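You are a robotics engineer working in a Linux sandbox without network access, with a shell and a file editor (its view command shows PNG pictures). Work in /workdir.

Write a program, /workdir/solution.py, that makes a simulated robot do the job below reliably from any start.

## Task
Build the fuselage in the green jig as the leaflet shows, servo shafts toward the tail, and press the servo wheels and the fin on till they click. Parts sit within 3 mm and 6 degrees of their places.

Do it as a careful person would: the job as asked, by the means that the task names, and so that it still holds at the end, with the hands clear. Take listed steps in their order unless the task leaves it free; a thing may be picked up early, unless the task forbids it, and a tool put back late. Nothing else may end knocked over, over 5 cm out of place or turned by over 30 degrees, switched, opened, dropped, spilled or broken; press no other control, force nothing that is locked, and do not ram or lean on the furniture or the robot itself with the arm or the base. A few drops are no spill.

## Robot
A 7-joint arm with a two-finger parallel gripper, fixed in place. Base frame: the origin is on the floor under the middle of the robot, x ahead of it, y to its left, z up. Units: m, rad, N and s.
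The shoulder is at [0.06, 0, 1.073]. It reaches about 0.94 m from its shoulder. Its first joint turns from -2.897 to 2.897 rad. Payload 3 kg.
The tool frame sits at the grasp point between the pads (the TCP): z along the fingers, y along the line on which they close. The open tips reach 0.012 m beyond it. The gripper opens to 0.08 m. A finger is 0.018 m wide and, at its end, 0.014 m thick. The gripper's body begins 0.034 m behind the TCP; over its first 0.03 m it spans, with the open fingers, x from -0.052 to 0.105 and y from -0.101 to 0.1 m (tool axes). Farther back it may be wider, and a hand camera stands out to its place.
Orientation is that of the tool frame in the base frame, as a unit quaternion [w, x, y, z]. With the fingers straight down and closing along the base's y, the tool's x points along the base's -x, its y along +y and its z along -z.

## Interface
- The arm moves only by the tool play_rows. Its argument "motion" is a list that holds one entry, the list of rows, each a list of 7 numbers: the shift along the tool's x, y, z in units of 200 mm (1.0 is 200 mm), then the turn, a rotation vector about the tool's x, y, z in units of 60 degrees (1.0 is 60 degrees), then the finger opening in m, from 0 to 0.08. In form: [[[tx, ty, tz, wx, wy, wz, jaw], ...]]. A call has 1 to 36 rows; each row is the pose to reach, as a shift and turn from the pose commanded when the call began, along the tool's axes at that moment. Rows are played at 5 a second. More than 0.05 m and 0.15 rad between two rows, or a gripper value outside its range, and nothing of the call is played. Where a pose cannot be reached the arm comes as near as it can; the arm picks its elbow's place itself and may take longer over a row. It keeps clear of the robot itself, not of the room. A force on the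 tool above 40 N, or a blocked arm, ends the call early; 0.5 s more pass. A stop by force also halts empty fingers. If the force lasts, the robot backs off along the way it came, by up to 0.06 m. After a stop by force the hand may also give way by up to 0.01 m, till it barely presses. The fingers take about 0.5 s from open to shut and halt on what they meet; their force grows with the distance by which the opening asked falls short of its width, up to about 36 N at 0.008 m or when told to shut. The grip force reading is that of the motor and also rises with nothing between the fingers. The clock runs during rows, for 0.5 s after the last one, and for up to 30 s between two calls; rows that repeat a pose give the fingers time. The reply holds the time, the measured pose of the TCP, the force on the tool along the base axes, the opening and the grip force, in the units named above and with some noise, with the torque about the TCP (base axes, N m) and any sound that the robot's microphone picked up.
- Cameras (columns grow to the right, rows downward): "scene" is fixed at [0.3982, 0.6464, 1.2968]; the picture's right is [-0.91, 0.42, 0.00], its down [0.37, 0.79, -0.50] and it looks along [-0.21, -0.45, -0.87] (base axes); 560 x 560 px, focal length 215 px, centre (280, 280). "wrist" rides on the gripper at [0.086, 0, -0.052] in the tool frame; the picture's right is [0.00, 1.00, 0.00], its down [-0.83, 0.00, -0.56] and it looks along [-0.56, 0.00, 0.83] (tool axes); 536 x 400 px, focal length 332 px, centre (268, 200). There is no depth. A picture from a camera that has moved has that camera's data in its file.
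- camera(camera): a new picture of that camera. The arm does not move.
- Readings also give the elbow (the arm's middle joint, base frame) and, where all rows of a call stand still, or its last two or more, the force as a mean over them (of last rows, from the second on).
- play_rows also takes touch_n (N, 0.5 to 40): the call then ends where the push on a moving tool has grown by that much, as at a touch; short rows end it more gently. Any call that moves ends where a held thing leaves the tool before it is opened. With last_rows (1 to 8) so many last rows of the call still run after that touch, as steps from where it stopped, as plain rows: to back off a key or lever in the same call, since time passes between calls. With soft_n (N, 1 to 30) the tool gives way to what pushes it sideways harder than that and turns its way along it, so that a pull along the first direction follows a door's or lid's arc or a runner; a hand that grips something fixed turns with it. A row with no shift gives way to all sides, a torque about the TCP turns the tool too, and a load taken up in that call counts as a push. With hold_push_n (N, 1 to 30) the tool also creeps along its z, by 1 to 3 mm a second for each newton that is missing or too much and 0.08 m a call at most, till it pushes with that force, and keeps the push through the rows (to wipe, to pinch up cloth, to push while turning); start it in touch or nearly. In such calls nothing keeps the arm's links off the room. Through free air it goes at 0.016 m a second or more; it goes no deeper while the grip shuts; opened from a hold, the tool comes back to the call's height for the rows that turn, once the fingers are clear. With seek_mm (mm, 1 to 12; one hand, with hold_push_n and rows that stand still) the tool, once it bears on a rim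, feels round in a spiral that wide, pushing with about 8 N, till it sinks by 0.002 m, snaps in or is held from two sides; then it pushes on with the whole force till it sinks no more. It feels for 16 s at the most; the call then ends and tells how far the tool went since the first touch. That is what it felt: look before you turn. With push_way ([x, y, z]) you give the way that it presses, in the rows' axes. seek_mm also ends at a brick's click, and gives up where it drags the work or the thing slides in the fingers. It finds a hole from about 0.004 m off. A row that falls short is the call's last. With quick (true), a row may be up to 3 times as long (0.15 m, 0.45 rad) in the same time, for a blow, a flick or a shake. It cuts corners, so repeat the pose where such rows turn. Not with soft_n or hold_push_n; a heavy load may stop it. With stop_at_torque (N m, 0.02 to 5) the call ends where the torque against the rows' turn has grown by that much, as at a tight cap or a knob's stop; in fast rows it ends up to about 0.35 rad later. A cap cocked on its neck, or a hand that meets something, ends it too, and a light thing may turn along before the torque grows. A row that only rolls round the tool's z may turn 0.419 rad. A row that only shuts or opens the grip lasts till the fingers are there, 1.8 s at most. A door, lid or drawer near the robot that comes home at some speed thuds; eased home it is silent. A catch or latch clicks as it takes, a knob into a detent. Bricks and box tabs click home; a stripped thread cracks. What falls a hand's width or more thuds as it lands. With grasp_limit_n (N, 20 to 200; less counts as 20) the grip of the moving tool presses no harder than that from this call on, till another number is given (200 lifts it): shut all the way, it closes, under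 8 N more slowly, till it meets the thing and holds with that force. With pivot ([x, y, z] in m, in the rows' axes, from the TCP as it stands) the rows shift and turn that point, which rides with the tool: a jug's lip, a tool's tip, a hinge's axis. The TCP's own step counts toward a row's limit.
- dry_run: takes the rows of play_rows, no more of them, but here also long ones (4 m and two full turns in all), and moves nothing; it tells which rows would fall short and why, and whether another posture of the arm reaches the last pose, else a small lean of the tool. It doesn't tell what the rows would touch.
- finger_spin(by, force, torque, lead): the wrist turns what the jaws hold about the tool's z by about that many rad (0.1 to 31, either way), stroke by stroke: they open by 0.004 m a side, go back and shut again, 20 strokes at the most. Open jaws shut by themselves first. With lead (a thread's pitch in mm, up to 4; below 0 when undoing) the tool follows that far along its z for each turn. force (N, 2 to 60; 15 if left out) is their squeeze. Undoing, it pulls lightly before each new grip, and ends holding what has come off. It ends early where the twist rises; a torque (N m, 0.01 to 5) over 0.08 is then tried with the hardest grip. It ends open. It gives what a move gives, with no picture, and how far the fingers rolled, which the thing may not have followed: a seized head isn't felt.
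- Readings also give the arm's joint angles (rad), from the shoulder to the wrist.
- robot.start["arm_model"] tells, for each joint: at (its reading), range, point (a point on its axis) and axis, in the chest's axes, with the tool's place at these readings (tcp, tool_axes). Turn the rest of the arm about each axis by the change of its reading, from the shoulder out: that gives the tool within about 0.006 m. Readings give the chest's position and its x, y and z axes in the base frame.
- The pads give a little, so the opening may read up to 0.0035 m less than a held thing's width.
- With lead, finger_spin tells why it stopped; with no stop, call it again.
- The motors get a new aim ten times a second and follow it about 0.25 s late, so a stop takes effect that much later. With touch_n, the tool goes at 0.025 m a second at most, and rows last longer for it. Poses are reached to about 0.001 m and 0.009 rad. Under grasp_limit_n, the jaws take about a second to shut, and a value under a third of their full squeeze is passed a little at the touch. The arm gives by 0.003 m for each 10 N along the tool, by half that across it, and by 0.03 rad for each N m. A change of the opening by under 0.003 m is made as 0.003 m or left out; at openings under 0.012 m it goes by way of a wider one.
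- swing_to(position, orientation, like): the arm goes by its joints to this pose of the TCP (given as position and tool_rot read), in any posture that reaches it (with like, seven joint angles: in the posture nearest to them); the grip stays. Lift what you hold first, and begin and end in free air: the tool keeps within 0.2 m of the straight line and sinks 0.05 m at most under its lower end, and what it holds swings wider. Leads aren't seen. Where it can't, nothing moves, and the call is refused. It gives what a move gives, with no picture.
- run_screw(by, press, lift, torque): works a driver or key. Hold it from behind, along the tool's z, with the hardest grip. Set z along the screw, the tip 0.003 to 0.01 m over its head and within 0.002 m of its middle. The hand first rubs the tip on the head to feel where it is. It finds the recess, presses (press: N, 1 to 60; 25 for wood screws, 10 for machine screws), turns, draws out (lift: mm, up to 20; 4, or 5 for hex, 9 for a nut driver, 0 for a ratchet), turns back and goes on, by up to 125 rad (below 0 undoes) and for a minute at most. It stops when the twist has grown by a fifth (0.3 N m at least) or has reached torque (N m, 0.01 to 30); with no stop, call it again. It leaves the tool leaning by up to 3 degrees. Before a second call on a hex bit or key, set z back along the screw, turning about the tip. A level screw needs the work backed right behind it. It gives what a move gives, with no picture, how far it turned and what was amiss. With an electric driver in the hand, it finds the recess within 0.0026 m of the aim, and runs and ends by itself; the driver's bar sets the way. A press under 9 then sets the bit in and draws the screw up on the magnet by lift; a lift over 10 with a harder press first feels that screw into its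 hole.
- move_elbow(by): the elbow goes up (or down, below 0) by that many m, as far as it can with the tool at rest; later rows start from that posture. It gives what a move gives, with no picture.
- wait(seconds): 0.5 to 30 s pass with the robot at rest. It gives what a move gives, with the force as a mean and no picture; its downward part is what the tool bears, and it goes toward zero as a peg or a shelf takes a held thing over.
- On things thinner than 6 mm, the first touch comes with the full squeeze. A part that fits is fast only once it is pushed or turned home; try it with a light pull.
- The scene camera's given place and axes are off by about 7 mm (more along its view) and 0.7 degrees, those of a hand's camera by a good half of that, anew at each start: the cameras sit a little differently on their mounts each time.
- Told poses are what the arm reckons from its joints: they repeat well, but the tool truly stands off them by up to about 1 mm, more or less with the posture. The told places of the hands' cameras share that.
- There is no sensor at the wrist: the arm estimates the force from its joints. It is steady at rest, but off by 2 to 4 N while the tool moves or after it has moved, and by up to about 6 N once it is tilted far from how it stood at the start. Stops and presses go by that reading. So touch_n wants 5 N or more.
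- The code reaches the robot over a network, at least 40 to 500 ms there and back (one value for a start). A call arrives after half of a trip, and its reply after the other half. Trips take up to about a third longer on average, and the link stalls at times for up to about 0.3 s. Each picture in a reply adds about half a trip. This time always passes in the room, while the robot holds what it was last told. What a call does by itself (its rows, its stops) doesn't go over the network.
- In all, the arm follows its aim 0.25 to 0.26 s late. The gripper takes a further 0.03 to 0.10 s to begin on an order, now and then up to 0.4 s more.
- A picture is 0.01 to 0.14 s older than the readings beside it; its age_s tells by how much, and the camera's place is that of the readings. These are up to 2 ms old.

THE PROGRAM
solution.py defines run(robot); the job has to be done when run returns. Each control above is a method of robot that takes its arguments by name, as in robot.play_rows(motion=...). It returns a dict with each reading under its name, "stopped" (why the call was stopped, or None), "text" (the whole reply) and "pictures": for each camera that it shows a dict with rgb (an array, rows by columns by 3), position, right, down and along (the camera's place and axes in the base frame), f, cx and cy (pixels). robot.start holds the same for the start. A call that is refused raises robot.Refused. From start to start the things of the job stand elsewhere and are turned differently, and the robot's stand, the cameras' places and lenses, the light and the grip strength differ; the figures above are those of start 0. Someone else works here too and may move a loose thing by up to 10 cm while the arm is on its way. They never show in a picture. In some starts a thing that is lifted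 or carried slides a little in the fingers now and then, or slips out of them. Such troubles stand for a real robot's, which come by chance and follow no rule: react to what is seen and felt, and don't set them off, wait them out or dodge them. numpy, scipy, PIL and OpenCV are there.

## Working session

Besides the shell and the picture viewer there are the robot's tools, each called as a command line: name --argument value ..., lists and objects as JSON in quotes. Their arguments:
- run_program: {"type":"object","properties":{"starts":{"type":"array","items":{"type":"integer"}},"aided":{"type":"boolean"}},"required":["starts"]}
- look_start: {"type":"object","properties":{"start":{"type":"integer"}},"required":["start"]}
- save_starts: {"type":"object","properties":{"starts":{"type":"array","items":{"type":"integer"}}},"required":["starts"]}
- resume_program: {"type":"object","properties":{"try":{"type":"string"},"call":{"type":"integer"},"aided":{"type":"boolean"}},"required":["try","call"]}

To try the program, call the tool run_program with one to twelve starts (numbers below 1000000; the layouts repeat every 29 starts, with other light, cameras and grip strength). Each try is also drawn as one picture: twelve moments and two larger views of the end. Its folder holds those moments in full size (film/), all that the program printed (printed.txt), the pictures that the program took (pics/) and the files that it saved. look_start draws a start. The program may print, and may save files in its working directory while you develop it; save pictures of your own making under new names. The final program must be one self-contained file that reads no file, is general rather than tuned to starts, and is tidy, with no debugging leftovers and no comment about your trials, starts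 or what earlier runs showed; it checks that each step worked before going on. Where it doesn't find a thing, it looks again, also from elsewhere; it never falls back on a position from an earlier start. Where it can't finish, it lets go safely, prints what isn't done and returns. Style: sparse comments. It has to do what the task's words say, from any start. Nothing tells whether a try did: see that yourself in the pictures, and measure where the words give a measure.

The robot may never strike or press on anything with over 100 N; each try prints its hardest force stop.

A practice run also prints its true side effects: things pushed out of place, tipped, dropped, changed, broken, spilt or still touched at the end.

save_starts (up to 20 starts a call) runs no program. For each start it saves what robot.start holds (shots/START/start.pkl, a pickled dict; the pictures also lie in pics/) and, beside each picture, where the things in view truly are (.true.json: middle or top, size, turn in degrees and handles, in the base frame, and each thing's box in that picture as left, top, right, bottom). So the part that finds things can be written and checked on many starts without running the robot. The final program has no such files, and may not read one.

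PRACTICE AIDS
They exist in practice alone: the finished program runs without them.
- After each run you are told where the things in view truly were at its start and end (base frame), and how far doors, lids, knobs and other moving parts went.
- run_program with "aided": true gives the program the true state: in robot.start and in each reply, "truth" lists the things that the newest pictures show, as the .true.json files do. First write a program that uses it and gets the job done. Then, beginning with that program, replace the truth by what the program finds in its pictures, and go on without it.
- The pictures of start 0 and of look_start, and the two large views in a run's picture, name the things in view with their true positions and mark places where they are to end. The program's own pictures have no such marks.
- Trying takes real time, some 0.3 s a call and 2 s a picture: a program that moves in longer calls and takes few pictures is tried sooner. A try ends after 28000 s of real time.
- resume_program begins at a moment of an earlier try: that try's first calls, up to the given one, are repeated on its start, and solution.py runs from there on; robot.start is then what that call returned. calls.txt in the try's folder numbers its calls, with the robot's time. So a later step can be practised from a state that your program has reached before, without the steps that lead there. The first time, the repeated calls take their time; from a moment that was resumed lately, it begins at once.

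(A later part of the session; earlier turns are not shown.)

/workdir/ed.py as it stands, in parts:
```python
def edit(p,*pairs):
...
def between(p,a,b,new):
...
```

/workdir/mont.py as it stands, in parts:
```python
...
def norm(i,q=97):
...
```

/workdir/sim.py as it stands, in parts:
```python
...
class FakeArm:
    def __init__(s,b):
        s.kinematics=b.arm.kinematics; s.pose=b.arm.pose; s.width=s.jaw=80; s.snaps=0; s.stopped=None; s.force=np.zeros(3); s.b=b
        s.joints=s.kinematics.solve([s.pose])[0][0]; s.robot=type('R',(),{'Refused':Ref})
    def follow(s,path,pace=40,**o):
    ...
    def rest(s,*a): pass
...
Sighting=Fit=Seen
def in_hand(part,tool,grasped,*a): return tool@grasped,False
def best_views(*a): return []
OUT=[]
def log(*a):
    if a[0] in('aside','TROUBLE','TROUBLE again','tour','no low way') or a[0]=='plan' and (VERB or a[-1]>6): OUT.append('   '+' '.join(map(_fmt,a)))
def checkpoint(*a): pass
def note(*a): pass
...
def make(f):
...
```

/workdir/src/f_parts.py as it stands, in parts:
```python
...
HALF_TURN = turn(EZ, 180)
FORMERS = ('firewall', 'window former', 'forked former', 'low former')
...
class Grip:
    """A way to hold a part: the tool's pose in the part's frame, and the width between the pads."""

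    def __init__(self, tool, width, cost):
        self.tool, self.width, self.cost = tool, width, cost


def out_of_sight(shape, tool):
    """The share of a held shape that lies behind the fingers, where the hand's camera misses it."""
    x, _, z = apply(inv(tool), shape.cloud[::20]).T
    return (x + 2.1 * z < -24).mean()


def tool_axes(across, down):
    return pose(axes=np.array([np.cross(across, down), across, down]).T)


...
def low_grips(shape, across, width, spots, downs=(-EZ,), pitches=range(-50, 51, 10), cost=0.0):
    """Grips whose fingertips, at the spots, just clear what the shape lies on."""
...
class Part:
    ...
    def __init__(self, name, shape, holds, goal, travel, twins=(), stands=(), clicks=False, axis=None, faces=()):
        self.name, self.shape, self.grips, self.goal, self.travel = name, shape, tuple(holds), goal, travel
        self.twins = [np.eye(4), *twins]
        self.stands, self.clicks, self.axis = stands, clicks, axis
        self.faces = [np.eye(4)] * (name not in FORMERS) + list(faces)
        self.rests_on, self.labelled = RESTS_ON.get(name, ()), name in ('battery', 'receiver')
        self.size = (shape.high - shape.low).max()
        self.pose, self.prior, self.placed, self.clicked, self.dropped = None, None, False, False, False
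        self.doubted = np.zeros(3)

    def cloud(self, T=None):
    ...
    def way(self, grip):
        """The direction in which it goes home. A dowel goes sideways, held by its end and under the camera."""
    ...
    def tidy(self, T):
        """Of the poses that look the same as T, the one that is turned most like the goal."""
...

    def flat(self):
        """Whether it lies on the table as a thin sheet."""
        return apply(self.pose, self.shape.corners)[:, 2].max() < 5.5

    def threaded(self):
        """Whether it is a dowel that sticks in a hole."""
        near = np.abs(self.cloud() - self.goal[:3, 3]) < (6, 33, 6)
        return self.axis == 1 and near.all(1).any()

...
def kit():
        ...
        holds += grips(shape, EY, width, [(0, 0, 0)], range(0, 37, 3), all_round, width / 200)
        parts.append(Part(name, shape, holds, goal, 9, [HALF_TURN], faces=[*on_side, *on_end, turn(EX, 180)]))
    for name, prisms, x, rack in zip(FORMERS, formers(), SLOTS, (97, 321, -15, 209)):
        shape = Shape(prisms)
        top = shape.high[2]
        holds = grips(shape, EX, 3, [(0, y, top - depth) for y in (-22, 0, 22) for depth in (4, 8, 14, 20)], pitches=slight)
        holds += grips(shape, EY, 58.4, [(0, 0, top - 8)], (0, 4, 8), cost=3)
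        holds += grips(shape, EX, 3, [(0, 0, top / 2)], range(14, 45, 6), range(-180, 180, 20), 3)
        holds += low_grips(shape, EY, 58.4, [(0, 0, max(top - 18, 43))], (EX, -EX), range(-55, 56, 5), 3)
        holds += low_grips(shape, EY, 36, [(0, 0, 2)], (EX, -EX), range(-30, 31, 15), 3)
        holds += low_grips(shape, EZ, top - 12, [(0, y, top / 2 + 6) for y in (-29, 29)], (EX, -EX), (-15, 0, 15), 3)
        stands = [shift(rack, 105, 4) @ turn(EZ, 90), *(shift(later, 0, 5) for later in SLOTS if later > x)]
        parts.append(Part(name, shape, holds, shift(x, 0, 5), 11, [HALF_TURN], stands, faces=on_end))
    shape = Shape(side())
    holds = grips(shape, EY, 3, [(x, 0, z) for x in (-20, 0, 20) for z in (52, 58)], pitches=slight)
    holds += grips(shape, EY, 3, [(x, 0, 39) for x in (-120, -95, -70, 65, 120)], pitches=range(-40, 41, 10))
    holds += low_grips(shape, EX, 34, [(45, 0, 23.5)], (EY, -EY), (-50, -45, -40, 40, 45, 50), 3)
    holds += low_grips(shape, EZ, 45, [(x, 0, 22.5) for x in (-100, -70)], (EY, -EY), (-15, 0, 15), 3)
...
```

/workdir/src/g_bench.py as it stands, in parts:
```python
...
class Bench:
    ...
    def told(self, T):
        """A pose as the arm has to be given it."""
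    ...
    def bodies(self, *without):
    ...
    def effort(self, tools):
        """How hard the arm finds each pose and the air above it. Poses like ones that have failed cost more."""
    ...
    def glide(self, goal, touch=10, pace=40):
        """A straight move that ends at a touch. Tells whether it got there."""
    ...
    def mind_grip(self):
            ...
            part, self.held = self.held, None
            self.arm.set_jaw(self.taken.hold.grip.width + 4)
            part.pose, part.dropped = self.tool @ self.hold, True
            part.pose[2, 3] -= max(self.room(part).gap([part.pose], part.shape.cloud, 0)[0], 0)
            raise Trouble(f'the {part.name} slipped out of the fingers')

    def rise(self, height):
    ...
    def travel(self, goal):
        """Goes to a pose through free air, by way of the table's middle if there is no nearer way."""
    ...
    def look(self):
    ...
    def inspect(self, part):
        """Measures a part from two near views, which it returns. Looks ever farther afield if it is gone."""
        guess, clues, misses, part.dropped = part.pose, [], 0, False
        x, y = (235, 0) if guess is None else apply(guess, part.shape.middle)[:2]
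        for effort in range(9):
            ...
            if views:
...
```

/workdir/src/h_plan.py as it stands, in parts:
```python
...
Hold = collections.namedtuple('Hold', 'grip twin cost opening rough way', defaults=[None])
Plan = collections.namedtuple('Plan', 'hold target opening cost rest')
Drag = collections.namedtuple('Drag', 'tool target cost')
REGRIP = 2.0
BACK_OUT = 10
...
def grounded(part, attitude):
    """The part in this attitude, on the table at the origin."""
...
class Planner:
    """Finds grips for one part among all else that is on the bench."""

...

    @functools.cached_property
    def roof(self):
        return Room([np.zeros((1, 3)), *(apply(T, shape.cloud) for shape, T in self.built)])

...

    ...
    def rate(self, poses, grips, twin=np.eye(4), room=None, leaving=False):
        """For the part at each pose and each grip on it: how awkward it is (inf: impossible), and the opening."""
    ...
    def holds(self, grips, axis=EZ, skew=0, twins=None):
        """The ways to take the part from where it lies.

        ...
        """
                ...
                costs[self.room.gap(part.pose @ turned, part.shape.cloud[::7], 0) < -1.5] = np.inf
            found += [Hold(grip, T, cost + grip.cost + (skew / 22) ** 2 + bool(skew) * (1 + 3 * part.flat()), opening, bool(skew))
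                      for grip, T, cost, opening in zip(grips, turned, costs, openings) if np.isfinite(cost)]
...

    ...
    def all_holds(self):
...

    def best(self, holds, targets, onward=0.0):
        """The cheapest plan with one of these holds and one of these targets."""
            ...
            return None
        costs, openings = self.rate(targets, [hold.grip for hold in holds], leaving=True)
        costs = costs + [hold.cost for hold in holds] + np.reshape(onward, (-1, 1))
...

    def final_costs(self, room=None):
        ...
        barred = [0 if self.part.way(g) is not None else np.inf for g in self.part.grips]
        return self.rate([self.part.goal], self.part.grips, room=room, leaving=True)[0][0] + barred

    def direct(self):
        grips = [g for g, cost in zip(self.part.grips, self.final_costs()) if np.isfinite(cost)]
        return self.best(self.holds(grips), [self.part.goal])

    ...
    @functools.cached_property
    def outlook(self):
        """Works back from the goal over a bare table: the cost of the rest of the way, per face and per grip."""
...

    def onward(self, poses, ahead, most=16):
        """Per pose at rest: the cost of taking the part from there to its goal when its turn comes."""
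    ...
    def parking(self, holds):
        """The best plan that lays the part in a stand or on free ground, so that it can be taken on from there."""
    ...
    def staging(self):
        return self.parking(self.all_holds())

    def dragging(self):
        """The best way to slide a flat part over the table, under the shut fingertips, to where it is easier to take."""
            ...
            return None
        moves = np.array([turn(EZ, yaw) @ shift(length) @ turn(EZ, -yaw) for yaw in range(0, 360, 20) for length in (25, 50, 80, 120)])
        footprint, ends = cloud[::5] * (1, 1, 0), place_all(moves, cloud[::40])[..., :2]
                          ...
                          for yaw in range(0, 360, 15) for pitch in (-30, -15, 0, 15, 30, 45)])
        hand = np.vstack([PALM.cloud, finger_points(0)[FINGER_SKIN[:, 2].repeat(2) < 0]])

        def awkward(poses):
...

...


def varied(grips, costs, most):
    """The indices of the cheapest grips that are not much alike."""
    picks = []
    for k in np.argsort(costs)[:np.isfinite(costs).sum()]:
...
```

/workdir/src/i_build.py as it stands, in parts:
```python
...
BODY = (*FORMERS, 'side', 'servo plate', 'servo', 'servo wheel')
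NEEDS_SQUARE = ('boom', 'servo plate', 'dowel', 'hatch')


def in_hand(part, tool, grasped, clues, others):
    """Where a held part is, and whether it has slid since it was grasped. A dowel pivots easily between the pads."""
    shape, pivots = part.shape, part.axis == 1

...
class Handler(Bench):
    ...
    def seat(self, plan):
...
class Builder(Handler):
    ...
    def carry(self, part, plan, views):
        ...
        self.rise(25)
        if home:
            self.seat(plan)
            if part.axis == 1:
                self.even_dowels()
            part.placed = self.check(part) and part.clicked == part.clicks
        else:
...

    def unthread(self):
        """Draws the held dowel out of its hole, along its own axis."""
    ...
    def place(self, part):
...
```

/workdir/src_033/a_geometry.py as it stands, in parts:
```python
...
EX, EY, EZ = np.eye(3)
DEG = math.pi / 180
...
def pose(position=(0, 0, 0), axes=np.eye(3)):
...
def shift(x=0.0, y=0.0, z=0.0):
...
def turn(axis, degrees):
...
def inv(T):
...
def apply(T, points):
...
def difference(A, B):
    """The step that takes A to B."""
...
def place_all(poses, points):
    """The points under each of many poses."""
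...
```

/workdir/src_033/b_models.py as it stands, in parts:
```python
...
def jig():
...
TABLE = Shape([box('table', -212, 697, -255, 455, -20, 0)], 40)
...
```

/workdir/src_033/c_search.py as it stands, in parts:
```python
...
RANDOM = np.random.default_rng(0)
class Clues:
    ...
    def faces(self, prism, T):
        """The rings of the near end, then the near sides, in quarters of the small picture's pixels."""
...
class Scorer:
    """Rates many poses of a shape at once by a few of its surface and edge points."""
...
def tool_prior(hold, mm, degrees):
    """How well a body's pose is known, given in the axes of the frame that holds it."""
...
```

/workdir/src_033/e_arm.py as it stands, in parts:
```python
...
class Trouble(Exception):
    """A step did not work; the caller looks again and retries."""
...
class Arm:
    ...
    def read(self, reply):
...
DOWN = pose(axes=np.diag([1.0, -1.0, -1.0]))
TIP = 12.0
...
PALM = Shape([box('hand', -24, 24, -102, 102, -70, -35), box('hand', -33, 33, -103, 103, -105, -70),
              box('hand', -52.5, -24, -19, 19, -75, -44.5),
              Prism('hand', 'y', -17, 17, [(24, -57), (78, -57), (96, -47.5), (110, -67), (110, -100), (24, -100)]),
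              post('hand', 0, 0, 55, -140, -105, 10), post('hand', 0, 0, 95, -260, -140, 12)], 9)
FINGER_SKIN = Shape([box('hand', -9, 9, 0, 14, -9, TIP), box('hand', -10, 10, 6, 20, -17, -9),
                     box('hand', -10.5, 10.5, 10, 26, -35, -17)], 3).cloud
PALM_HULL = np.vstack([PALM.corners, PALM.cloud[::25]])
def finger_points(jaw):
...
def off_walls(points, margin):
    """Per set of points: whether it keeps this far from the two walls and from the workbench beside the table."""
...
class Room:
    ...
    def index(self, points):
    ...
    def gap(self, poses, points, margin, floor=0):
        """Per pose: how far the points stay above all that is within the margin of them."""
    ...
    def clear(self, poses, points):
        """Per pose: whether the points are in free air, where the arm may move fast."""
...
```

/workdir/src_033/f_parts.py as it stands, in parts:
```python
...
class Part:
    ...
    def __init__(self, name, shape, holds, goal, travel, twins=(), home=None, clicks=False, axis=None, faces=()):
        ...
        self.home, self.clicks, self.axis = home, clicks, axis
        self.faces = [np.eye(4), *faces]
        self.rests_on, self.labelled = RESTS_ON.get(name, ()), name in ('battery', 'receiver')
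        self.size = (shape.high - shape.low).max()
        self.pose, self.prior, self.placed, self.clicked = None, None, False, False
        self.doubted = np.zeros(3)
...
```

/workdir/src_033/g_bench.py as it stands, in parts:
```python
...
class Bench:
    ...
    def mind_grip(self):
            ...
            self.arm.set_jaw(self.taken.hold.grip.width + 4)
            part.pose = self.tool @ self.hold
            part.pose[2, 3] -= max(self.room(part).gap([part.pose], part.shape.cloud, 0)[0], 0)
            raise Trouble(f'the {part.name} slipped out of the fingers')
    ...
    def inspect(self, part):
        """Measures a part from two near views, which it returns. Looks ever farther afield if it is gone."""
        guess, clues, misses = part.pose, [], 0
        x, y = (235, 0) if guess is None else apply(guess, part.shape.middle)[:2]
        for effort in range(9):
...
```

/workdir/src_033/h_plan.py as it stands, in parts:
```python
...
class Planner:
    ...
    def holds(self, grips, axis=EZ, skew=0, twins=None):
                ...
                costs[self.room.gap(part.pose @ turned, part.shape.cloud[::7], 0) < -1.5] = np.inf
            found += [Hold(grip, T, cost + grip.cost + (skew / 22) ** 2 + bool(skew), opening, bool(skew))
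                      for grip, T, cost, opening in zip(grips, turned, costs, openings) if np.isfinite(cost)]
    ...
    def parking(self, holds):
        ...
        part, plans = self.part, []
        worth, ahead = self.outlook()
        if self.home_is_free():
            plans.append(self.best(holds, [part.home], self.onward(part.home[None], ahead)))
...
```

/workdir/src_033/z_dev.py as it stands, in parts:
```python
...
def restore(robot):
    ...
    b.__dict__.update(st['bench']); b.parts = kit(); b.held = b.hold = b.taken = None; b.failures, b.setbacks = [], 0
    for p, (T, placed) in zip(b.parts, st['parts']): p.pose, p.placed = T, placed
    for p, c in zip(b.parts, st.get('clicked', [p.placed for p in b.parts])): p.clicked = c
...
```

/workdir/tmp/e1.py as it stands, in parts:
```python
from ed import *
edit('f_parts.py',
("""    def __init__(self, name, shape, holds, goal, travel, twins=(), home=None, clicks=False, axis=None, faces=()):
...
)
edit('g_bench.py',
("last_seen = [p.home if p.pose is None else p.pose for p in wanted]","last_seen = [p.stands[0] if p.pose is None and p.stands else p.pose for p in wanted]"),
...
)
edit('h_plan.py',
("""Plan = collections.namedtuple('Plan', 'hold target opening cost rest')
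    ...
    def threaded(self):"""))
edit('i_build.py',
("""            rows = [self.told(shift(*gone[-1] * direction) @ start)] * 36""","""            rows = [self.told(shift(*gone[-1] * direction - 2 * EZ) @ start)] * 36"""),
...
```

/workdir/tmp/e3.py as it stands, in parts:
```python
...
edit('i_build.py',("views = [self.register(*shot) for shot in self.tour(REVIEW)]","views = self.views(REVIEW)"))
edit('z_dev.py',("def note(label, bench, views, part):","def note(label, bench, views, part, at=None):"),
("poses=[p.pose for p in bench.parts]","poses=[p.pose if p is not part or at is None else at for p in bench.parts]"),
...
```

```bash
cd /workdir && cat > tmp/e2.py <<'EOF'
from ed import *
edit('h_plan.py',
("np.array([turn(EZ, yaw) @ shift(length) @ turn(EZ, -yaw) for yaw in range(0, 360, 20) for length in (25, 50, 80, 120)])",
 "np.array([shift(*length * turn(EZ, yaw)[:3, 0]) for yaw in range(0, 360, 20) for length in (25, 50, 80, 120)])"),
("        hand = np.vstack([PALM.cloud, finger_points(0)[FINGER_SKIN[:, 2].repeat(2) < 0]])\n","        hand = np.vstack([PALM.cloud, finger_points(0) - 6 * EZ])\n"))
edit('z_dev.py',("for p, (T, placed) in zip(b.parts, st['parts']): p.pose, p.placed = T, placed","for p, (T, placed) in zip(b.parts, st['parts']): p.pose, p.placed = T, placed"))
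EOF
PYTHONPATH=. python3 tmp/e2.py; sed -i "s/if a\[0\] in('aside',/if a[0] in('aside','drag',/" sim.py; cat > tmp/f1.py <<'EOF'
"""f1.py statefile:part[:x,y,yaw,face] ... offline placing of one part"""
import sys; A=sys.argv[1:]; sys.argv=sys.argv[:1]; __name__='y'
exec(open('/workdir/sim.py').read())
import io,contextlib
VERB=True
for spec in A:
    f,p,*rest=spec.split(':'); p=int(p); b=make(f); part=b.parts[p]
    for q in b.parts[:p]: q.pose,q.placed=q.goal,True
    if rest:
        x,y,yaw,k=map(float,rest[0].split(',')); part.pose=part.tidy(shift(x,y)@turn(EZ,yaw)@grounded(part,part.faces[int(k)]))
    OUT.clear(); t=time.time(); print(spec,ypr(part.pose))
    with contextlib.redirect_stdout(io.StringIO()): ok=b.place(part)
    print('\n'.join(x[:170] for x in dict.fromkeys(OUT)),'\n  ',ok,'%.0fs'%(time.time()-t),flush=True)
EOF
export OMP_NUM_THREADS=1 PYTHONWARNINGS=ignore; ls runs/033_start136/state* runs/033_start137/state* runs/033_start140/state* runs/033_start142/state* | tr '\n' ' ' | sed 's#runs/033_start##g'; (python3 tmp/f1.py runs/033_start142/state0798.pkl:9 runs/033_start142/state0828.pkl:9 > tmp/o1.txt 2>&1 & python3 tmp/f1.py lay/3.pkl:2:-100,30,20,0 lay/3.pkl:3:150,150,70,1 lay/3.pkl:5:400,100,170,1 > tmp/o2.txt 2>&1; wait); cat tmp/o1.txt tmp/o2.txt
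```

```text
136/state0042.pkl 136/state0069.pkl 136/state0109.pkl 136/state0135.pkl 136/state0177.pkl 136/state0201.pkl 136/state0230.pkl 136/state0266.pkl 136/state0296.pkl 136/state0325.pkl 136/state0356.pkl 136/state0387.pkl 136/state0417.pkl 136/state0449.pkl 136/state0491.pkl 136/state0530.pkl 136/state0556.pkl 136/state0598.pkl 136/state0619.pkl 136/state0659.pkl 136/state0687.pkl 136/state0726.pkl 136/state0789.pkl 136/state0852.pkl 136/state0892.pkl 136/state0934.pkl 136/state0973.pkl 136/state1012.pkl 137/state0043.pkl 137/state0070.pkl 137/state0111.pkl 137/state0150.pkl 137/state0190.pkl 137/state0215.pkl 137/state0250.pkl 137/state0279.pkl 137/state0319.pkl 137/state0341.pkl 137/state0372.pkl 137/state0410.pkl 137/state0442.pkl 137/state0480.pkl 137/state0521.pkl 137/state0578.pkl 137/state0624.pkl 137/state0647.pkl 137/state0687.pkl 137/state0721.pkl 137/state0785.pkl 137/state0855.pkl 137/state0891.pkl 137/state0933.pkl 137/state0959.pkl 137/state1003.pkl 137/state1028.pkl 137/state1145.pkl 137/state1245.pkl 140/state0041.pkl 140/state0068.pkl 140/state0111.pkl 140/state0138.pkl 140/state0231.pkl 140/state0258.pkl 140/state0294.pkl 140/state0325.pkl 140/state0347.pkl 140/state0379.pkl 140/state0413.pkl 140/state0447.pkl 140/state0481.pkl 140/state0515.pkl 140/state0545.pkl 140/state0596.pkl 140/state0634.pkl 140/state0665.pkl 140/state0708.pkl 140/state0731.pkl 140/state0761.pkl 140/state0790.pkl 140/state0821.pkl 140/state0850.pkl 140/state0889.pkl 140/state0936.pkl 140/state0975.pkl 140/state1015.pkl 140/state1052.pkl 140/state1117.pkl 140/state1148.pkl 140/state1216.pkl 140/state1256.pkl 140/state1295.pkl 140/state1320.pkl 140/state1367.pkl 140/state1392.pkl 140/state1574.pkl 140/state1582.pkl 140/state1740.pkl 142/state0041.pkl 142/state0068.pkl 142/state0095.pkl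 142/state0144.pkl 142/state0170.pkl 142/state0213.pkl 142/state0237.pkl 142/state0277.pkl 142/state0306.pkl 142/state0327.pkl 142/state0359.pkl 142/state0391.pkl 142/state0426.pkl 142/state0457.pkl 142/state0488.pkl 142/state0530.pkl 142/state0569.pkl 142/state0594.pkl 142/state0633.pkl 142/state0670.pkl 142/state0694.pkl 142/state0734.pkl 142/state0798.pkl 142/state0819.pkl 142/state0828.pkl 142/state0836.pkl 142/state0843.pkl runs/033_start142/state0798.pkl:9 (518.3 271.3 1.5 | -27.7 -0.0 -0.0)
   aside servo plate (-80.0 -140.0 1.5|0.0 0.0 0.0) (0.0 18.2 14.0|90.0 30.0 180.0) 52 66.00 66.00 True None 9.27 13.80
   plan servo plate (225.0 0.0 60.5|0.0 0.0 0.0) (0.0 0.0 11.1|90.0 0.0 180.0) 52 66.00 66.00 False None 1.34 1.40 
   True 13s
runs/033_start142/state0828.pkl:9 (514.3 275.3 1.9 | -28.4 -0.0 0.1)
   TROUBLE the servo plate cannot be gripped  
   False 176s
lay/3.pkl:2:-100,30,20,0 (-125.8 20.6 1.5 | 20.0 90.0 0.0)
   aside boom (25.0 175.0 8.0|0.0 0.0 0.0) (20.0 0.0 10.0|0.0 0.0 180.0) 10 24.00 24.00 False None 1.01 5.33
   drag firewall (-99.5 30.2 15.0|15.0 0.0 180.0) (-130.2 45.2 1.5|20.0 90.0 0.0) 26.56 [-0.0 -0.0 0.0|0.0 -0.0 -0.0] [0.0, 0.0, 0.0]
   drag firewall (-108.7 52.0 16.9|-150.0 -15.0 -180.0) (-105.2 1.9 1.5|20.0 90.0 0.0) 26.48 [-0.0 0.0 -0.0|-0.0 0.0 0.0] [0.0, 0.0, 0.0]
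   drag firewall (-78.9 11.5 15.0|0.0 0.0 180.0) (-100.8 -22.7 1.5|20.0 90.0 0.0) 26.48 [-0.0 0.0 0.0|0.0 0.0 0.0] [0.0, 0.0, 0.0]
   drag firewall (-74.5 -13.1 15.0|30.0 0.0 180.0) (-105.2 1.9 1.5|20.0 90.0 0.0) 26.56 [0.0 0.0 0.0|0.0 -0.0 0.0] [0.0, 0.0, 0.0]
   drag firewall (-78.9 11.5 15.0|135.0 0.0 180.0) (-100.8 -22.7 1.5|20.0 90.0 0.0) 26.48 [0.0 -0.0 0.0|-0.0 0.0 0.0] [0.0, 0.0, 0.0]
   drag firewall (-74.5 -13.1 15.0|-135.0 0.0 -180.0) (-105.2 1.9 1.5|20.0 90.0 0.0) 26.56 [0.0 -0.0 0.0|-0.0 -0.0 -0.0] [0.0, 0.0, 0.0]
   drag firewall (-78.9 11.5 15.0|-45.0 0.0 180.0) (-100.8 -22.7 1.5|20.0 90.0 0.0) 26.48 [0.0 0.0 0.0|0.0 -0.0 -0.0] [0.0, 0.0, 0.0]
   drag firewall (-74.5 -13.1 15.0|0.0 0.0 180.0) (-124.3 -14.2 1.5|20.0 90.0 0.0) 26.59 [-0.0 0.0 0.0|0.0 0.0 0.0] [0.0, 0.0, 0.0]
   drag firewall (-98.0 -4.6 15.0|135.0 0.0 180.0) (-99.3 -14.2 1.5|20.0 90.0 0.0) 26.28 [-0.0 -0.0 0.0|-0.0 0.0 0.0] [0.0, 0.0, 0.0]
   drag firewall (-73.0 -4.6 15.0|60.0 0.0 180.0) (-103.7 -38.8 1.5|20.0 90.0 0.0) 26.28 [-0.0 0.0 0.0|-0.0 0.0 -0.0] [0.0, 0.0, 0.0]
   drag firewall (-77.3 -29.2 15.0|0.0 0.0 180.0) (-99.3 -63.4 1.5|20.0 90.0 0.0) 26.28 [-0.0 0.0 0.0|0.0 0.0 0.0] [0.0, 0.0, 0.0]
   drag firewall (-73.0 -53.8 15.0|30.0 0.0 180.0) (-103.7 -38.8 1.5|20.0 90.0 0.0) 26.28 [0.0 -0.0 0.0|0.0 -0.0 0.0] [0.0, 0.0, 0.0]
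   drag firewall (-77.3 -29.2 15.0|135.0 0.0 180.0) (-99.3 -14.2 1.5|20.0 90.0 0.0) 26.28 [-0.0 -0.0 0.0|-0.0 0.0 0.0] [0.0, 0.0, 0.0]
   drag firewall (-73.0 -4.6 15.0|-45.0 0.0 180.0) (-103.7 -38.8 1.5|20.0 90.0 0.0) 26.28 [0.0 0.0 0.0|0.0 -0.0 -0.0] [0.0, 0.0, 0.0]
   drag firewall (-77.3 -29.2 15.0|60.0 0.0 180.0) (-99.3 -63.4 1.5|20.0 90.0 0.0) 26.28 [-0.0 0.0 0.0|-0.0 0.0 -0.0] [0.0, 0.0, 0.0] 
   False 263s
lay/3.pkl:3:150,150,70,1 (162.8 185.2 1.5 | 70.0 -90.0 0.0)
   aside boom (-80.0 -50.0 8.0|-90.0 0.0 0.0) (20.0 0.0 10.0|180.0 0.0 180.0) 10 24.00 24.00 False None 1.00 4.74
   aside window former (576.2 282.5 1.5|-60.0 90.0 0.0) (-13.0 0.0 -3.6|0.0 -75.0 180.0) 36 50.00 50.00 False [0.0, 16.0, 0.0] 7.26 24.78
   aside window former (270.0 0.0 5.0|0.0 0.0 0.0) (-14.0 0.0 55.2|0.0 -60.0 180.0) 58.40 72.40 72.40 False None 6.14 13.97
   plan window former (90.0 0.0 5.0|0.0 0.0 0.0) (0.0 22.0 61.0|-90.0 0.0 180.0) 3 17.00 17.00 False None 0.66 0.72 
   True 28s
lay/3.pkl:5:400,100,170,1 (375.9 104.3 1.5 | -10.0 90.0 0.0)
   aside boom (70.0 175.0 8.0|180.0 0.0 0.0) (50.0 0.0 10.0|180.0 0.0 180.0) 10 24.00 24.00 False None 1.43 4.92
   aside hatch (-95.0 -125.0 5.0|-30.0 0.0 0.0) (0.0 0.0 18.0|0.0 0.0 180.0) 36 50.00 50.00 False None 0.30 2.68
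   drag low former (400.2 100.0 15.0|0.0 0.0 180.0) (388.4 125.9 1.5|-10.0 90.0 0.0) 25.01 [0.0 0.0 0.0|0.0 0.0 0.0] [0.0, 0.0, 0.0]
   drag low former (412.7 121.6 15.0|0.0 0.0 180.0) (411.9 134.5 1.5|-10.0 90.0 0.0) 25.01 [0.0 0.0 0.0|0.0 0.0 0.0] [0.0, 0.0, 0.0]
   drag low former (436.2 130.2 15.0|0.0 0.0 180.0) (436.9 134.5 1.5|-10.0 90.0 0.0) 25.01 [0.0 -0.0 0.0|0.0 0.0 0.0] [0.0, 0.0, 0.0]
   drag low former (461.2 130.2 15.0|0.0 0.0 180.0) (461.9 134.5 1.5|-10.0 90.0 0.0) 25.01 [0.0 0.0 0.0|0.0 0.0 0.0] [0.0, 0.0, 0.0]
   drag low former (486.2 130.2 15.0|0.0 0.0 180.0) (474.4 156.1 1.5|-10.0 90.0 0.0) 25.01 [0.0 -0.0 0.0|0.0 0.0 0.0] [0.0, 0.0, 0.0]
   drag low former (498.7 151.8 15.0|0.0 0.0 180.0) (449.4 156.1 1.5|-10.0 90.0 0.0) 25.01 [0.0 -0.0 -0.0|0.0 0.0 0.0] [0.0, 0.0, 0.0]
   drag low former (473.7 151.8 15.0|30.0 0.0 180.0) (474.4 156.1 1.5|-10.0 90.0 0.0) 25.01 [0.0 0.0 0.0|0.0 -0.0 0.0] [0.0, 0.0, 0.0]
   drag low former (498.7 151.8 15.0|90.0 0.0 180.0) (449.4 156.1 1.5|-10.0 90.0 0.0) 25.01 [0.0 0.0 -0.0|-0.0 0.0 -0.0] [0.0, 0.0, 0.0]
   drag low former (473.7 151.8 15.0|-150.0 0.0 -180.0) (474.4 156.1 1.5|-10.0 90.0 0.0) 25.01 [-0.0 -0.0 0.0|-0.0 -0.0 0.0] [0.0, 0.0, 0.0]
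   drag low former (498.7 151.8 15.0|-60.0 0.0 180.0) (449.4 156.1 1.5|-10.0 90.0 0.0) 25.01 [0.0 -0.0 -0.0|0.0 -0.0 0.0] [0.0, 0.0, 0.0]
   drag low former (473.7 151.8 15.0|60.0 0.0 180.0) (425.9 147.6 1.5|-10.0 90.0 0.0) 25.01 [0.0 0.0 0.0|-0.0 0.0 -0.0] [0.0, 0.0, 0.0]
   drag low former (450.2 143.3 15.0|90.0 0.0 180.0) (450.9 147.6 1.5|-10.0 90.0 0.0) 25.21 [0.0 0.0 0.0|-0.0 0.0 -0.0] [0.0, 0.0, 0.0]
   drag low former (475.2 143.3 15.0|-90.0 0.0 180.0) (474.4 156.1 1.5|-10.0 90.0 0.0) 25.21 [-0.0 -0.0 0.0|-0.0 -0.0 -0.0] [0.0, 0.0, 0.0]
   drag low former (498.7 151.8 15.0|180.0 0.0 180.0) (449.4 156.1 1.5|-10.0 90.0 0.0) 25.01 [-0.0 0.0 -0.0|-0.0 0.0 0.0] [0.0, 0.0, 0.0] 
   False 231s
```

```bash
cd /workdir && cp src/h_plan.py tmp/h_new.py && cp src/i_build.py tmp/i_new.py && cp src_033/f_parts.py src_033/g_bench.py src/ && cat > tmp/e3.py <<'EOF'
from ed import *
import re
old=open('src_033/h_plan.py').read(); new=open('src/h_plan.py').read()
drag=new[new.index('    def dragging(self):'):new.index('\n\ndef varied')]
open('src/h_plan.py','w').write(old)
edit('h_plan.py',
("""Plan = collections.namedtuple('Plan', 'hold target opening cost rest')
""","""Plan = collections.namedtuple('Plan', 'hold target opening cost rest')
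Drag = collections.namedtuple('Drag', 'tool target cost')
"""),
("""        worth, ahead = self.outlook()
""","""        worth, ahead = self.outlook
"""),
("""    def outlook(self):""","""    @functools.cached_property
    def outlook(self):"""),
("""        return self.parking(self.all_holds())
""","""        return self.parking(self.all_holds())

"""+drag),
("""            found += [Hold(grip, T, cost + grip.cost + (skew / 22) ** 2 + bool(skew), opening, bool(skew))""",
"""            found += [Hold(grip, T, cost + grip.cost + (skew / 22) ** 2 + bool(skew) * (1 + 3 * part.flat()), opening, bool(skew))"""),
("""    def best(self, holds, targets, onward=0.0):""","""    def best(self, holds, targets, onward=0.0, final=False):"""),
("""        costs, openings = self.rate(targets, [hold.grip for hold in holds], leaving=True)""","""        costs, openings = self.rate(targets, [hold.grip.last if final else hold.grip for hold in holds], leaving=True)"""),
("""        return self.rate([self.part.goal], self.part.grips, room=room, leaving=True)[0][0] + barred""","""        return self.rate([self.part.goal], [g.last for g in self.part.grips], room=room, leaving=True)[0][0] + barred"""),
("""        return self.best(self.holds(grips), [self.part.goal])""","""        return self.best(self.holds(grips), [self.part.goal], final=True)"""),
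)
edit('f_parts.py',
("""    \"\"\"A way to hold a part: the tool's pose in the part's frame, and the width between the pads.\"\"\"

    def __init__(self, tool, width, cost):
        self.tool, self.width, self.cost = tool, width, cost
""","""    \"\"\"A way to hold a part: the tool's pose in the part's frame, and the width between the pads.

    Where the part is to be swung upright between the pads, last is the grip that results.
    \"\"\"

    def __init__(self, tool, width, cost, swings=False):
        self.tool, self.width, self.cost = tool, width, cost
        self.last = Grip(swung(tool), width, cost) if swings else self


def swung(tool, share=1.0):
    \"\"\"The tool turned about its fingertips, by a share of the way to pointing down.\"\"\"
    angle = share * math.atan2(-tool[2, 0], -tool[2, 2]) / DEG
    return tool @ shift(z=TIP - 1.5) @ turn(EY, angle) @ shift(z=1.5 - TIP)
"""),
("        self.faces = [np.eye(4), *faces]\n","        self.faces = [np.eye(4)] * (name not in FORMERS) + list(faces)\n"),
("self.pose, self.prior, self.placed, self.clicked = None, None, False, False","self.pose, self.prior, self.placed, self.clicked, self.dropped = None, None, False, False, False"),
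("""    def threaded(self):""","""    def flat(self):
        \"\"\"Whether it lies on the table as a thin sheet.\"\"\"
        return apply(self.pose, self.shape.corners)[:, 2].max() < 5.5

    def threaded(self):"""),
("""        holds += low_grips(shape, EY, 58.4, [(0, 0, max(top - 18, 43))], (EX, -EX), range(-55, 56, 5), 3)
""","""        holds += low_grips(shape, EY, 58.4, [(0, 0, max(top - 18, 40))], (EX, -EX), range(-55, 56, 5), 3)
        lying = low_grips(shape, EY, 58.4, [(0, 0, max(top - 8, 47))], (EX, -EX), (0,), 3)
        lying += low_grips(shape, EY, 58.4, [(0, 0, max(top - 13, 40))], (EX, -EX), (-30, -20, -10, 10, 20, 30), 3.5)
        holds += [Grip(g.tool, g.width, g.cost, swings=True) for g in lying]
"""))
edit('g_bench.py',
("""            part.pose = self.tool @ self.hold
            part.pose[2, 3] -=""","""            part.pose, part.dropped = self.tool @ self.hold, True
            part.pose[2, 3] -="""),
("""        guess, clues, misses = part.pose, [], 0
""","""        guess, clues, misses, part.dropped = part.pose, [], 0, False
"""))
edit('i_build.py',
("""NEEDS_SQUARE = ('boom', 'servo plate', 'dowel', 'hatch')
""","""NEEDS_SQUARE = ('boom', 'servo plate', 'dowel', 'hatch')
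# upright faces of the jig, with x pointing into them
WALLS = [shift(x, y, z) @ turn(EZ, yaw) for x, y, z, yaw in [
    (402, 0, 28, 0), (477, 0, 28, 180), (-30, 0, 8, 0), (500, 0, 8, 180),
    *((x, 52 * sign, 8, -90 * sign) for x in range(0, 480, 25) for sign in (-1, 1))]]
"""),
("""        if home:
            self.seat(plan)
""","""        if home:
            if plan.hold.grip.last is not plan.hold.grip:
                self.swing_upright()
            self.seat(plan)
"""),
("""    def unthread(self):""","""    def swing_upright(self):
        \"\"\"Swings a former that was taken lying down upright between the pads, with its foot against the jig.\"\"\"
        part, tool, room = self.held, inv(self.hold), self.room()
        foot = shift(-1.5) @ (HALF_TURN if tool[0, 2] > 0 else np.eye(4))
        hand, ways = np.vstack([PALM.cloud, finger_points(self.arm.width)]), []
        for (k, wall), slope in itertools.product(enumerate(WALLS), (40, 30, 22)):
            steps = [(-8, 0), *((2 * share, share) for share in np.linspace(0, 1, 9)), (-12, 1)]
            poses = np.array([wall @ shift(x) @ turn(EY, (slope - 90) * (1 - share)) @ foot for x, share in steps])
            tools = poses @ np.array([swung(tool, share) for _, share in steps])
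            if (room.gap(tools, hand, 3).min() > 2 and room.gap(wall @ shift(-5) @ inv(wall) @ poses, part.shape.cloud, 0).min() > 1
                    and off_walls(place_all(tools, PALM_HULL), 14).all()):
                ways.append((self.effort(tools).max() + 12 / slope + 0.7 * (k > 1), tools))
        cost, tools = min(ways, key=lambda way: way[0], default=(np.inf, None))
        if not np.isfinite(cost):
            raise Trouble(f'there is no place to stand the {part.name} up')
        self.failures.append(tools[1])
        self.travel(shift(z=30) @ tools[0])
        self.glide(tools[0])
        done = self.arm.follow(self.told(tools[1:-1]), 3, touch_n=30)
        log('swung', cost, tools[1], done, self.arm.force, self.arm.width)  # dev
        self.mind_grip()
        self.glide(tools[-1], 30)
        self.hold = inv(swung(tool))
        self.taken = self.taken._replace(hold=self.taken.hold._replace(grip=self.taken.hold.grip.last))
        self.rise(35)
        view, others = self.look(), self.bodies()
        clues, tips = self.clues([view]), self.tool @ shift(z=TIP)
        poses = np.array([tips @ shift(x, 0, z) @ turn(EY, pitch) @ shift(z=-TIP) @ self.hold
                          for x in range(-8, 9, 2) for z in range(-8, 9, 2) for pitch in range(-42, 43, 3)])
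        poses = poses[np.argsort(-Scorer(part.shape, clues, 1.0, 400)(poses))[:6]]
        prior = tool_prior(self.hold, (2, 0.6, 2), (0.5, 4, 0.5))
        seen = max((Sighting(part.shape, T, clues, others, prior) for T in poses), key=lambda s: s.quality)
        log('upright', seen.edges, seen.colours, difference(tips, seen.pose @ inv(self.hold) @ shift(z=TIP)))  # dev
        part.pose = seen.pose
        self.hold = self.grasped = inv(self.tool) @ seen.pose
        note('sight', self, [view], part)  # dev
        if not seen.found:
            raise Trouble(f'the {part.name} did not swing upright')
        self.failures.pop()

    def unthread(self):"""))
EOF
PYTHONPATH=. python3 tmp/e3.py; cat > tmp/d1.py <<'EOF'
import sys; sys.argv=sys.argv[:1]; __name__='y'
exec(open('/workdir/sim.py').read())
b=make('runs/033_start142/state0828.pkl'); part=b.parts[9]; s=Planner(b,part); cloud=part.cloud()
print(part.flat(), ypr(b.leaflet), apply(inv(b.jig), b.arm.kinematics.point[0]))
moves = np.array([shift(*length * turn(EZ, yaw)[:3, 0]) for yaw in range(0, 360, 20) for length in (25, 50, 80, 120)])
footprint, ends = cloud[::5] * (1, 1, 0), place_all(moves, cloud[::40])[..., :2]
print((s.room.gap(moves, footprint, 6) >= 0).sum(), s.room.gap([np.eye(4)],footprint,0))
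spot = (*apply(part.pose, part.shape.centre)[:2], cloud[:, 2].max())
P=[(yaw,pitch) for yaw in range(0, 360, 15) for pitch in (-30, -15, 0, 15, 30, 45)]
tools = np.array([shift(*spot) @ turn(EZ, yaw) @ DOWN @ turn(EY, pitch) @ shift(9 * np.sign(pitch), 0, -TIP) for yaw,pitch in P])
hand = np.vstack([PALM.cloud, finger_points(0) - 6 * EZ])
g=s.room.gap(tools,hand,4); e=b.effort(tools); w=off_walls(place_all(tools, PALM_HULL), 14)
for p,a,c,d in zip(P,g,e,w):
    if np.isfinite(c): print(p,round(a,1),round(c,2),d)
EOF
export OMP_NUM_THREADS=1 PYTHONWARNINGS=ignore; python3 tmp/d1.py
```

```text
True (239.5 237.5 0.0 | -1.0 0.0 -29.0) [ 274.86551407 -562.91056692  333.19758585]
44 [0.]
(45, 45) -137.6 0.38 True
(60, 30) -116.5 1.23 True
(60, 45) -95.2 0.58 True
(75, 30) -71.0 0.91 True
(75, 45) -49.8 0.68 True
(240, -30) -116.5 1.23 True
(255, -30) -71.0 0.91 True
```

```bash
cd /workdir && cat > tmp/e4.py <<'EOF'
from ed import *
between('h_plan.py',"    def dragging(self):","\n\ndef varied",'''    def dragging(self, count=600):
        """The best way to slide a flat part over the table, under the shut fingertips, to where it is easier to take."""
        part, room, cloud = self.part, self.room, self.part.cloud()
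        if not part.flat():
            return None
        moves = np.array([shift(*length * turn(EZ, yaw)[:3, 0]) for yaw in range(0, 360, 20) for length in (30, 60, 90, 130)])
        footprint, ends = cloud[::5] * (1, 1, 0), place_all(moves, cloud[::40])[..., :2]
        free = ((ends > TABLE.low[:2] + 30) & (ends < TABLE.high[:2] - 30)).all((1, 2))
        for share, margin in ((0.2, 0), (0.4, 0), (0.6, 0), (0.8, 2), (1, 6)):
            free &= room.gap(np.eye(4) + share * (moves - np.eye(4)), footprint, margin) >= 0
        if not free.any():
            return None
        moves, tools = moves[free], np.tile(np.eye(4), (count, 1, 1))
        angles = RANDOM.uniform(-1, 1, (count, 3)) * (180, 45, 20) * (RANDOM.random((count, 3)) < (1, 0.9, 0.7))
        tools[:, :3, :3] = DOWN[:3, :3] @ Rotation.from_euler('ZYX', angles, degrees=True).as_matrix()
        top = cloud[cloud[:, 2] > cloud[:, 2].max() - 1]
        crowds = cKDTree(top).query_ball_point(top, 7, return_length=True)
        lowest = np.sign(-tools[:, 2, :3].round(6)) * (9, 14, TIP)
        tools[:, :3, 3] = RANDOM.choice(top[crowds >= np.median(crowds)], count) - np.einsum('nij,nj->ni', tools[:, :3, :3], lowest)

        def awkward(poses):
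            fine = (room.gap(poses, PALM.cloud, 4) > 2) & (room.gap(poses, finger_points(0), 3) > 1)
            fine &= off_walls(place_all(poses, PALM_HULL), 14)
            return np.where(fine, self.bench.effort(poses) + 3 + 3 * poses[:, 2, 2], np.inf)

        ahead = self.onward(moves @ part.pose, self.outlook[1]) + np.linalg.norm(moves[:, :2, 3], axis=1) / 150
        costs, drags = awkward(tools), []
        for i, j in itertools.product(np.argsort(ahead)[:8], np.argsort(costs)[:6]):
            on_the_way = awkward(np.array([(np.eye(4) + moves[i]) / 2, moves[i]]) @ tools[j])
            drags.append(Drag(tools[j], moves[i] @ part.pose, 3 + ahead[i] + max(costs[j], *on_the_way)))
        return min((drag for drag in drags if np.isfinite(drag.cost)), key=lambda drag: drag.cost, default=None)
''')
EOF
cat ed.py; PYTHONPATH=. python3 tmp/e4.py; grep -n -A3 "np.isfinite(drag.cost)" src/h_plan.py; sed -i "s/if a\[0\] in('aside','drag',/if a[0] in('aside','drag','swung',/; s/^def best_views/class Scorer:\n    def __init__(s,*a): pass\n    def __call__(s,p): return -np.abs(np.arange(len(p))-len(p)\/\/2)\ndef best_views/" sim.py; export OMP_NUM_THREADS=1 PYTHONWARNINGS=ignore; (timeout 500 python3 tmp/f1.py runs/033_start142/state0798.pkl:9 runs/033_start142/state0828.pkl:9 runs/033_start136/state0266.pkl:2 > tmp/o1.txt 2>&1 & timeout 500 python3 tmp/f1.py lay/3.pkl:2:-100,30,20,0 lay/3.pkl:3:150,150,70,1 lay/3.pkl:5:400,100,170,1 > tmp/o2.txt 2>&1; wait); head -c 5000 tmp/o1.txt; head -c 5000 tmp/o2.txt
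```

```text
def edit(p,*pairs):
    p='/workdir/src/'+p; s=open(p).read()
    for a,b in pairs:
        assert a in s,(p,a)
        s=s.replace(a,b)
    open(p,'w').write(s)
def between(p,a,b,new):
    p='/workdir/src/'+p; s=open(p).read(); i=s.index(a); j=s.index(b,i) if b else len(s)
    open(p,'w').write(s[:i]+new+s[j:])
361:        return min((drag for drag in drags if np.isfinite(drag.cost)), key=lambda drag: drag.cost, default=None)
362-
363-
364-def varied(grips, costs, most):
runs/033_start142/state0798.pkl:9 (518.3 271.3 1.5 | -27.7 -0.0 -0.0)
   aside servo plate (-80.0 -140.0 1.5|0.0 0.0 0.0) (0.0 18.2 14.0|90.0 30.0 180.0) 52 66.00 66.00 True None 9.27 13.80
   plan servo plate (225.0 0.0 60.5|0.0 0.0 0.0) (0.0 0.0 11.1|90.0 0.0 180.0) 52 66.00 66.00 False None 1.34 1.40 
   True 12s
runs/033_start142/state0828.pkl:9 (514.3 275.3 1.9 | -28.4 -0.0 0.1)
   TROUBLE 'FakeArm' object has no attribute 'grip' Traceback (most recent call last): /   File "/workdir/src/i_build.py", line 542, in attempt /     step(*arguments) /  
   TROUBLE the servo plate cannot be gripped  
   False 130s
runs/033_start136/state0266.pkl:2 (551.2 303.8 1.5 | -60.0 90.0 0.0)
   plan firewall (0.0 0.0 5.0|0.0 0.0 0.0) (-11.1 0.0 47.0|180.0 -90.0 0.0) 58.40 72.40 72.40 False None 5.11 5.52
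   swung 0.56 (362.4 -0.0 55.3|180.0 -22.0 180.0) True [0.0, 0.0, 0.0] 58.40 
   True 2s
lay/3.pkl:2:-100,30,20,0 (-125.8 20.6 1.5 | 20.0 90.0 0.0)
   aside boom (25.0 175.0 8.0|0.0 0.0 0.0) (20.0 0.0 10.0|0.0 0.0 180.0) 10 24.00 24.00 False None 1.01 5.33
   plan firewall (0.0 0.0 5.0|0.0 0.0 0.0) (-11.1 0.0 47.0|180.0 -90.0 0.0) 58.40 72.40 72.40 False None 4.64 5.05
   swung 0.51 (366.5 -0.0 60.6|180.0 -30.0 180.0) True [0.0, 0.0, 0.0] 58.40 
   True 13s
lay/3.pkl:3:150,150,70,1 (162.8 185.2 1.5 | 70.0 -90.0 0.0)
   aside boom (-80.0 -50.0 8.0|-90.0 0.0 0.0) (20.0 0.0 10.0|180.0 0.0 180.0) 10 24.00 24.00 False None 1.00 4.74
   aside window former (557.5 235.0 1.5|0.0 90.0 0.0) (-12.1 0.0 2.0|180.0 -90.0 0.0) 36 58.00 50.00 False [0.0, 16.0, 0.0] 6.64 14.79
   plan window former (90.0 0.0 5.0|0.0 0.0 0.0) (11.1 0.0 67.0|-180.0 90.0 0.0) 58.40 72.40 72.40 False None 5.15 5.20
   swung 0.53 (349.2 -0.0 70.6|0.0 30.0 180.0) True [0.0, 0.0, 0.0] 58.40 
   True 20s
lay/3.pkl:5:400,100,170,1 (375.9 104.3 1.5 | -10.0 90.0 0.0)
   aside boom (70.0 175.0 8.0|180.0 0.0 0.0) (50.0 0.0 10.0|180.0 0.0 180.0) 10 24.00 24.00 False None 1.43 4.92
   aside hatch (-95.0 -125.0 5.0|-30.0 0.0 0.0) (0.0 0.0 18.0|0.0 0.0 180.0) 36 50.00 50.00 False None 0.30 2.68
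   drag low former (409.4 98.4 15.0|-5.7 0.0 180.0) (421.8 142.8 1.5|-10.0 90.0 0.0) 10.37 [0.0 0.0 -0.0|0.0 -0.0 -0.0] [0.0, 0.0, 0.0]
   plan low former (270.0 0.0 5.0|0.0 0.0 0.0) (11.1 0.0 47.0|-180.0 90.0 0.0) 58.40 72.40 72.40 False None 4.97 4.97
   swung 0.51 (366.5 -0.0 60.6|0.0 30.0 180.0) True [0.0, 0.0, 0.0] 58.40 
   True 28s
```

```bash
cd /workdir && sed -i "s/s.width=s.jaw=80; s.snaps=0;/s.width=s.jaw=80; s.grip=0; s.snaps=0;/" sim.py && cat > tmp/d1.py <<'EOF'
import sys; sys.argv=sys.argv[:1]; __name__='y'
exec(open('/workdir/sim.py').read())
for f in ('0798','0828'):
    b=make('runs/033_start142/state%s.pkl'%f); part=b.parts[9]; s=Planner(b,part)
    for k in range(4):
        t=time.time(); d=s.dragging(); print(d and (ypr(d.tool),ypr(d.target),d.cost),time.time()-t)
    moves=np.array([shift(*length * turn(EZ, yaw)[:3, 0]) for yaw in (270,290,310,330) for length in (30, 60, 90, 130)])
    print(s.onward(moves@part.pose,s.outlook[1]).round(1), s.room.gap(moves,part.cloud()*(1,1,0),6).round())
    print([(p.name,ypr(p.pose)) for p in b.parts if not p.placed])
EOF
export OMP_NUM_THREADS=1 PYTHONWARNINGS=ignore; python3 tmp/d1.py
```

```text
('(490.1 238.2 18.3 | 116.8 -32.7 -178.3)', '(564.2 232.8 1.5 | -27.7 -0.0 -0.0)', np.float64(10.016653577008986)) 4.670201778411865
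None 1.062352180480957
None 1.030060052871704
('(505.4 246.9 17.8 | -95.9 27.3 180.0)', '(564.2 232.8 1.5 | -27.7 -0.0 -0.0)', np.float64(9.332453454314624)) 1.0871360301971436
[inf inf 4.8 4.5 inf inf 5.9 inf inf 5.3 5.4 inf inf inf inf inf] [  0.   0.  -8.  -8.   0.   0.  -4. -32.   0.   0.   0.  -4.   0.   0.
   0.   0.]
[('firewall', '(-86.2 8.8 1.5 | 30.0 -90.0 0.0)'), ('servo plate', '(518.3 271.3 1.5 | -27.7 -0.0 -0.0)'), ('servo', '(681.1 25.0 16.1 | 60.2 -0.1 -0.2)'), ('servo', '(611.5 -21.5 20.0 | 34.5 -0.0 0.1)'), ('servo wheel', '(616.5 -67.9 4.0 | 0.2 -0.0 0.0)'), ('servo wheel', '(578.9 -107.6 7.3 | -3.6 38.2 -25.4)'), ('dowel', '(409.6 -80.8 20.5 | 89.8 0.0 -1.0)'), ('dowel', '(409.6 -120.7 20.4 | 89.9 -0.0 -0.9)'), ('hatch', '(445.9 142.6 5.3 | 83.6 -0.2 0.2)'), ('tailplane', '(430.9 -195.6 13.9 | 95.0 -0.2 0.1)'), ('fin', '(600.0 115.2 4.0 | -0.1 0.0 0.0)')]
None 4.534547328948975
('(509.8 252.8 17.5 | -95.0 31.0 -180.0)', '(560.3 236.7 1.9 | -28.4 -0.0 0.1)', np.float64(9.701450184454288)) 1.044447898864746
('(482.4 255.5 21.0 | -100.2 22.2 163.7)', '(560.3 236.7 1.9 | -28.4 -0.0 0.1)', np.float64(9.919973389096183)) 1.0372138023376465
None 1.0822556018829346
[inf inf 5.3 4.5 inf inf 5.8 inf inf inf inf inf inf inf inf inf] [  0.   0.  -8.  -8.   0.   0.  -4. -18.   0.   0.   0.  -4.   0.   0.
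   0.   0.]
[('firewall', '(-86.2 8.8 1.5 | 30.0 -90.0 0.0)'), ('servo plate', '(514.3 275.3 1.9 | -28.4 -0.0 0.1)'), ('servo', '(681.1 25.0 16.1 | 60.2 -0.1 -0.2)'), ('servo', '(611.5 -21.5 20.0 | 34.5 -0.0 0.1)'), ('servo wheel', '(616.5 -67.9 4.0 | 0.2 -0.0 0.0)'), ('servo wheel', '(578.9 -107.6 7.3 | -3.6 38.2 -25.4)'), ('dowel', '(409.6 -80.8 20.5 | 89.8 0.0 -1.0)'), ('dowel', '(409.6 -120.7 20.4 | 89.9 -0.0 -0.9)'), ('hatch', '(445.9 142.6 5.3 | 83.6 -0.2 0.2)'), ('tailplane', '(430.9 -195.6 13.9 | 95.0 -0.2 0.1)'), ('fin', '(600.0 115.2 4.0 | -0.1 0.0 0.0)')]
```

```bash
cd /workdir && cat > tmp/e5.py <<'EOF'
from ed import *
edit('h_plan.py',("def dragging(self, count=600)","def dragging(self, count=5000)"),
("""            fine = (room.gap(poses, PALM.cloud, 4) > 2) & (room.gap(poses, finger_points(0), 3) > 1)
            fine &= off_walls(place_all(poses, PALM_HULL), 14)
            return np.where(fine, self.bench.effort(poses) + 3 + 3 * poses[:, 2, 2], np.inf)
""","""            fine, costs = off_walls(place_all(poses, PALM_HULL), 14), np.full(len(poses), np.inf)
            for points, least in ((PALM.corners, 2), (PALM.cloud, 2), (finger_points(0), 1)):
                fine[fine] = room.gap(poses[fine], points, 4) > least
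            if fine.any():
                costs[fine] = self.bench.effort(poses[fine]) + 3 + 3 * poses[fine, 2, 2]
            return costs
"""))
EOF
PYTHONPATH=. python3 tmp/e5.py; export OMP_NUM_THREADS=1 PYTHONWARNINGS=ignore; python3 tmp/d1.py | grep -v "^\[" ; python3 build.py; echo "i>2" > STOP
```

```text
('(507.5 243.7 17.8 | -89.1 26.5 180.0)', '(564.2 232.8 1.5 | -27.7 -0.0 -0.0)', np.float64(9.312343512997565)) 4.495933532714844
('(489.2 248.7 18.9 | -87.2 22.1 173.5)', '(564.2 232.8 1.5 | -27.7 -0.0 -0.0)', np.float64(9.55290879428253)) 1.0268514156341553
('(518.6 242.1 17.7 | -95.1 24.5 180.0)', '(564.2 232.8 1.5 | -27.7 -0.0 -0.0)', np.float64(9.310310598907519)) 1.0933384895324707
None 1.0347990989685059
   0.   0.]
None 4.332486152648926
('(519.2 245.6 18.1 | -93.9 26.8 -180.0)', '(560.3 236.7 1.9 | -28.4 -0.0 0.1)', np.float64(9.521800307995344)) 0.9660077095031738
('(501.9 248.5 18.1 | -96.4 27.3 -180.0)', '(560.3 236.7 1.9 | -28.4 -0.0 0.1)', np.float64(9.5023663428922)) 0.9421482086181641
None 0.9655332565307617
   0.   0.]
2833 lines
```

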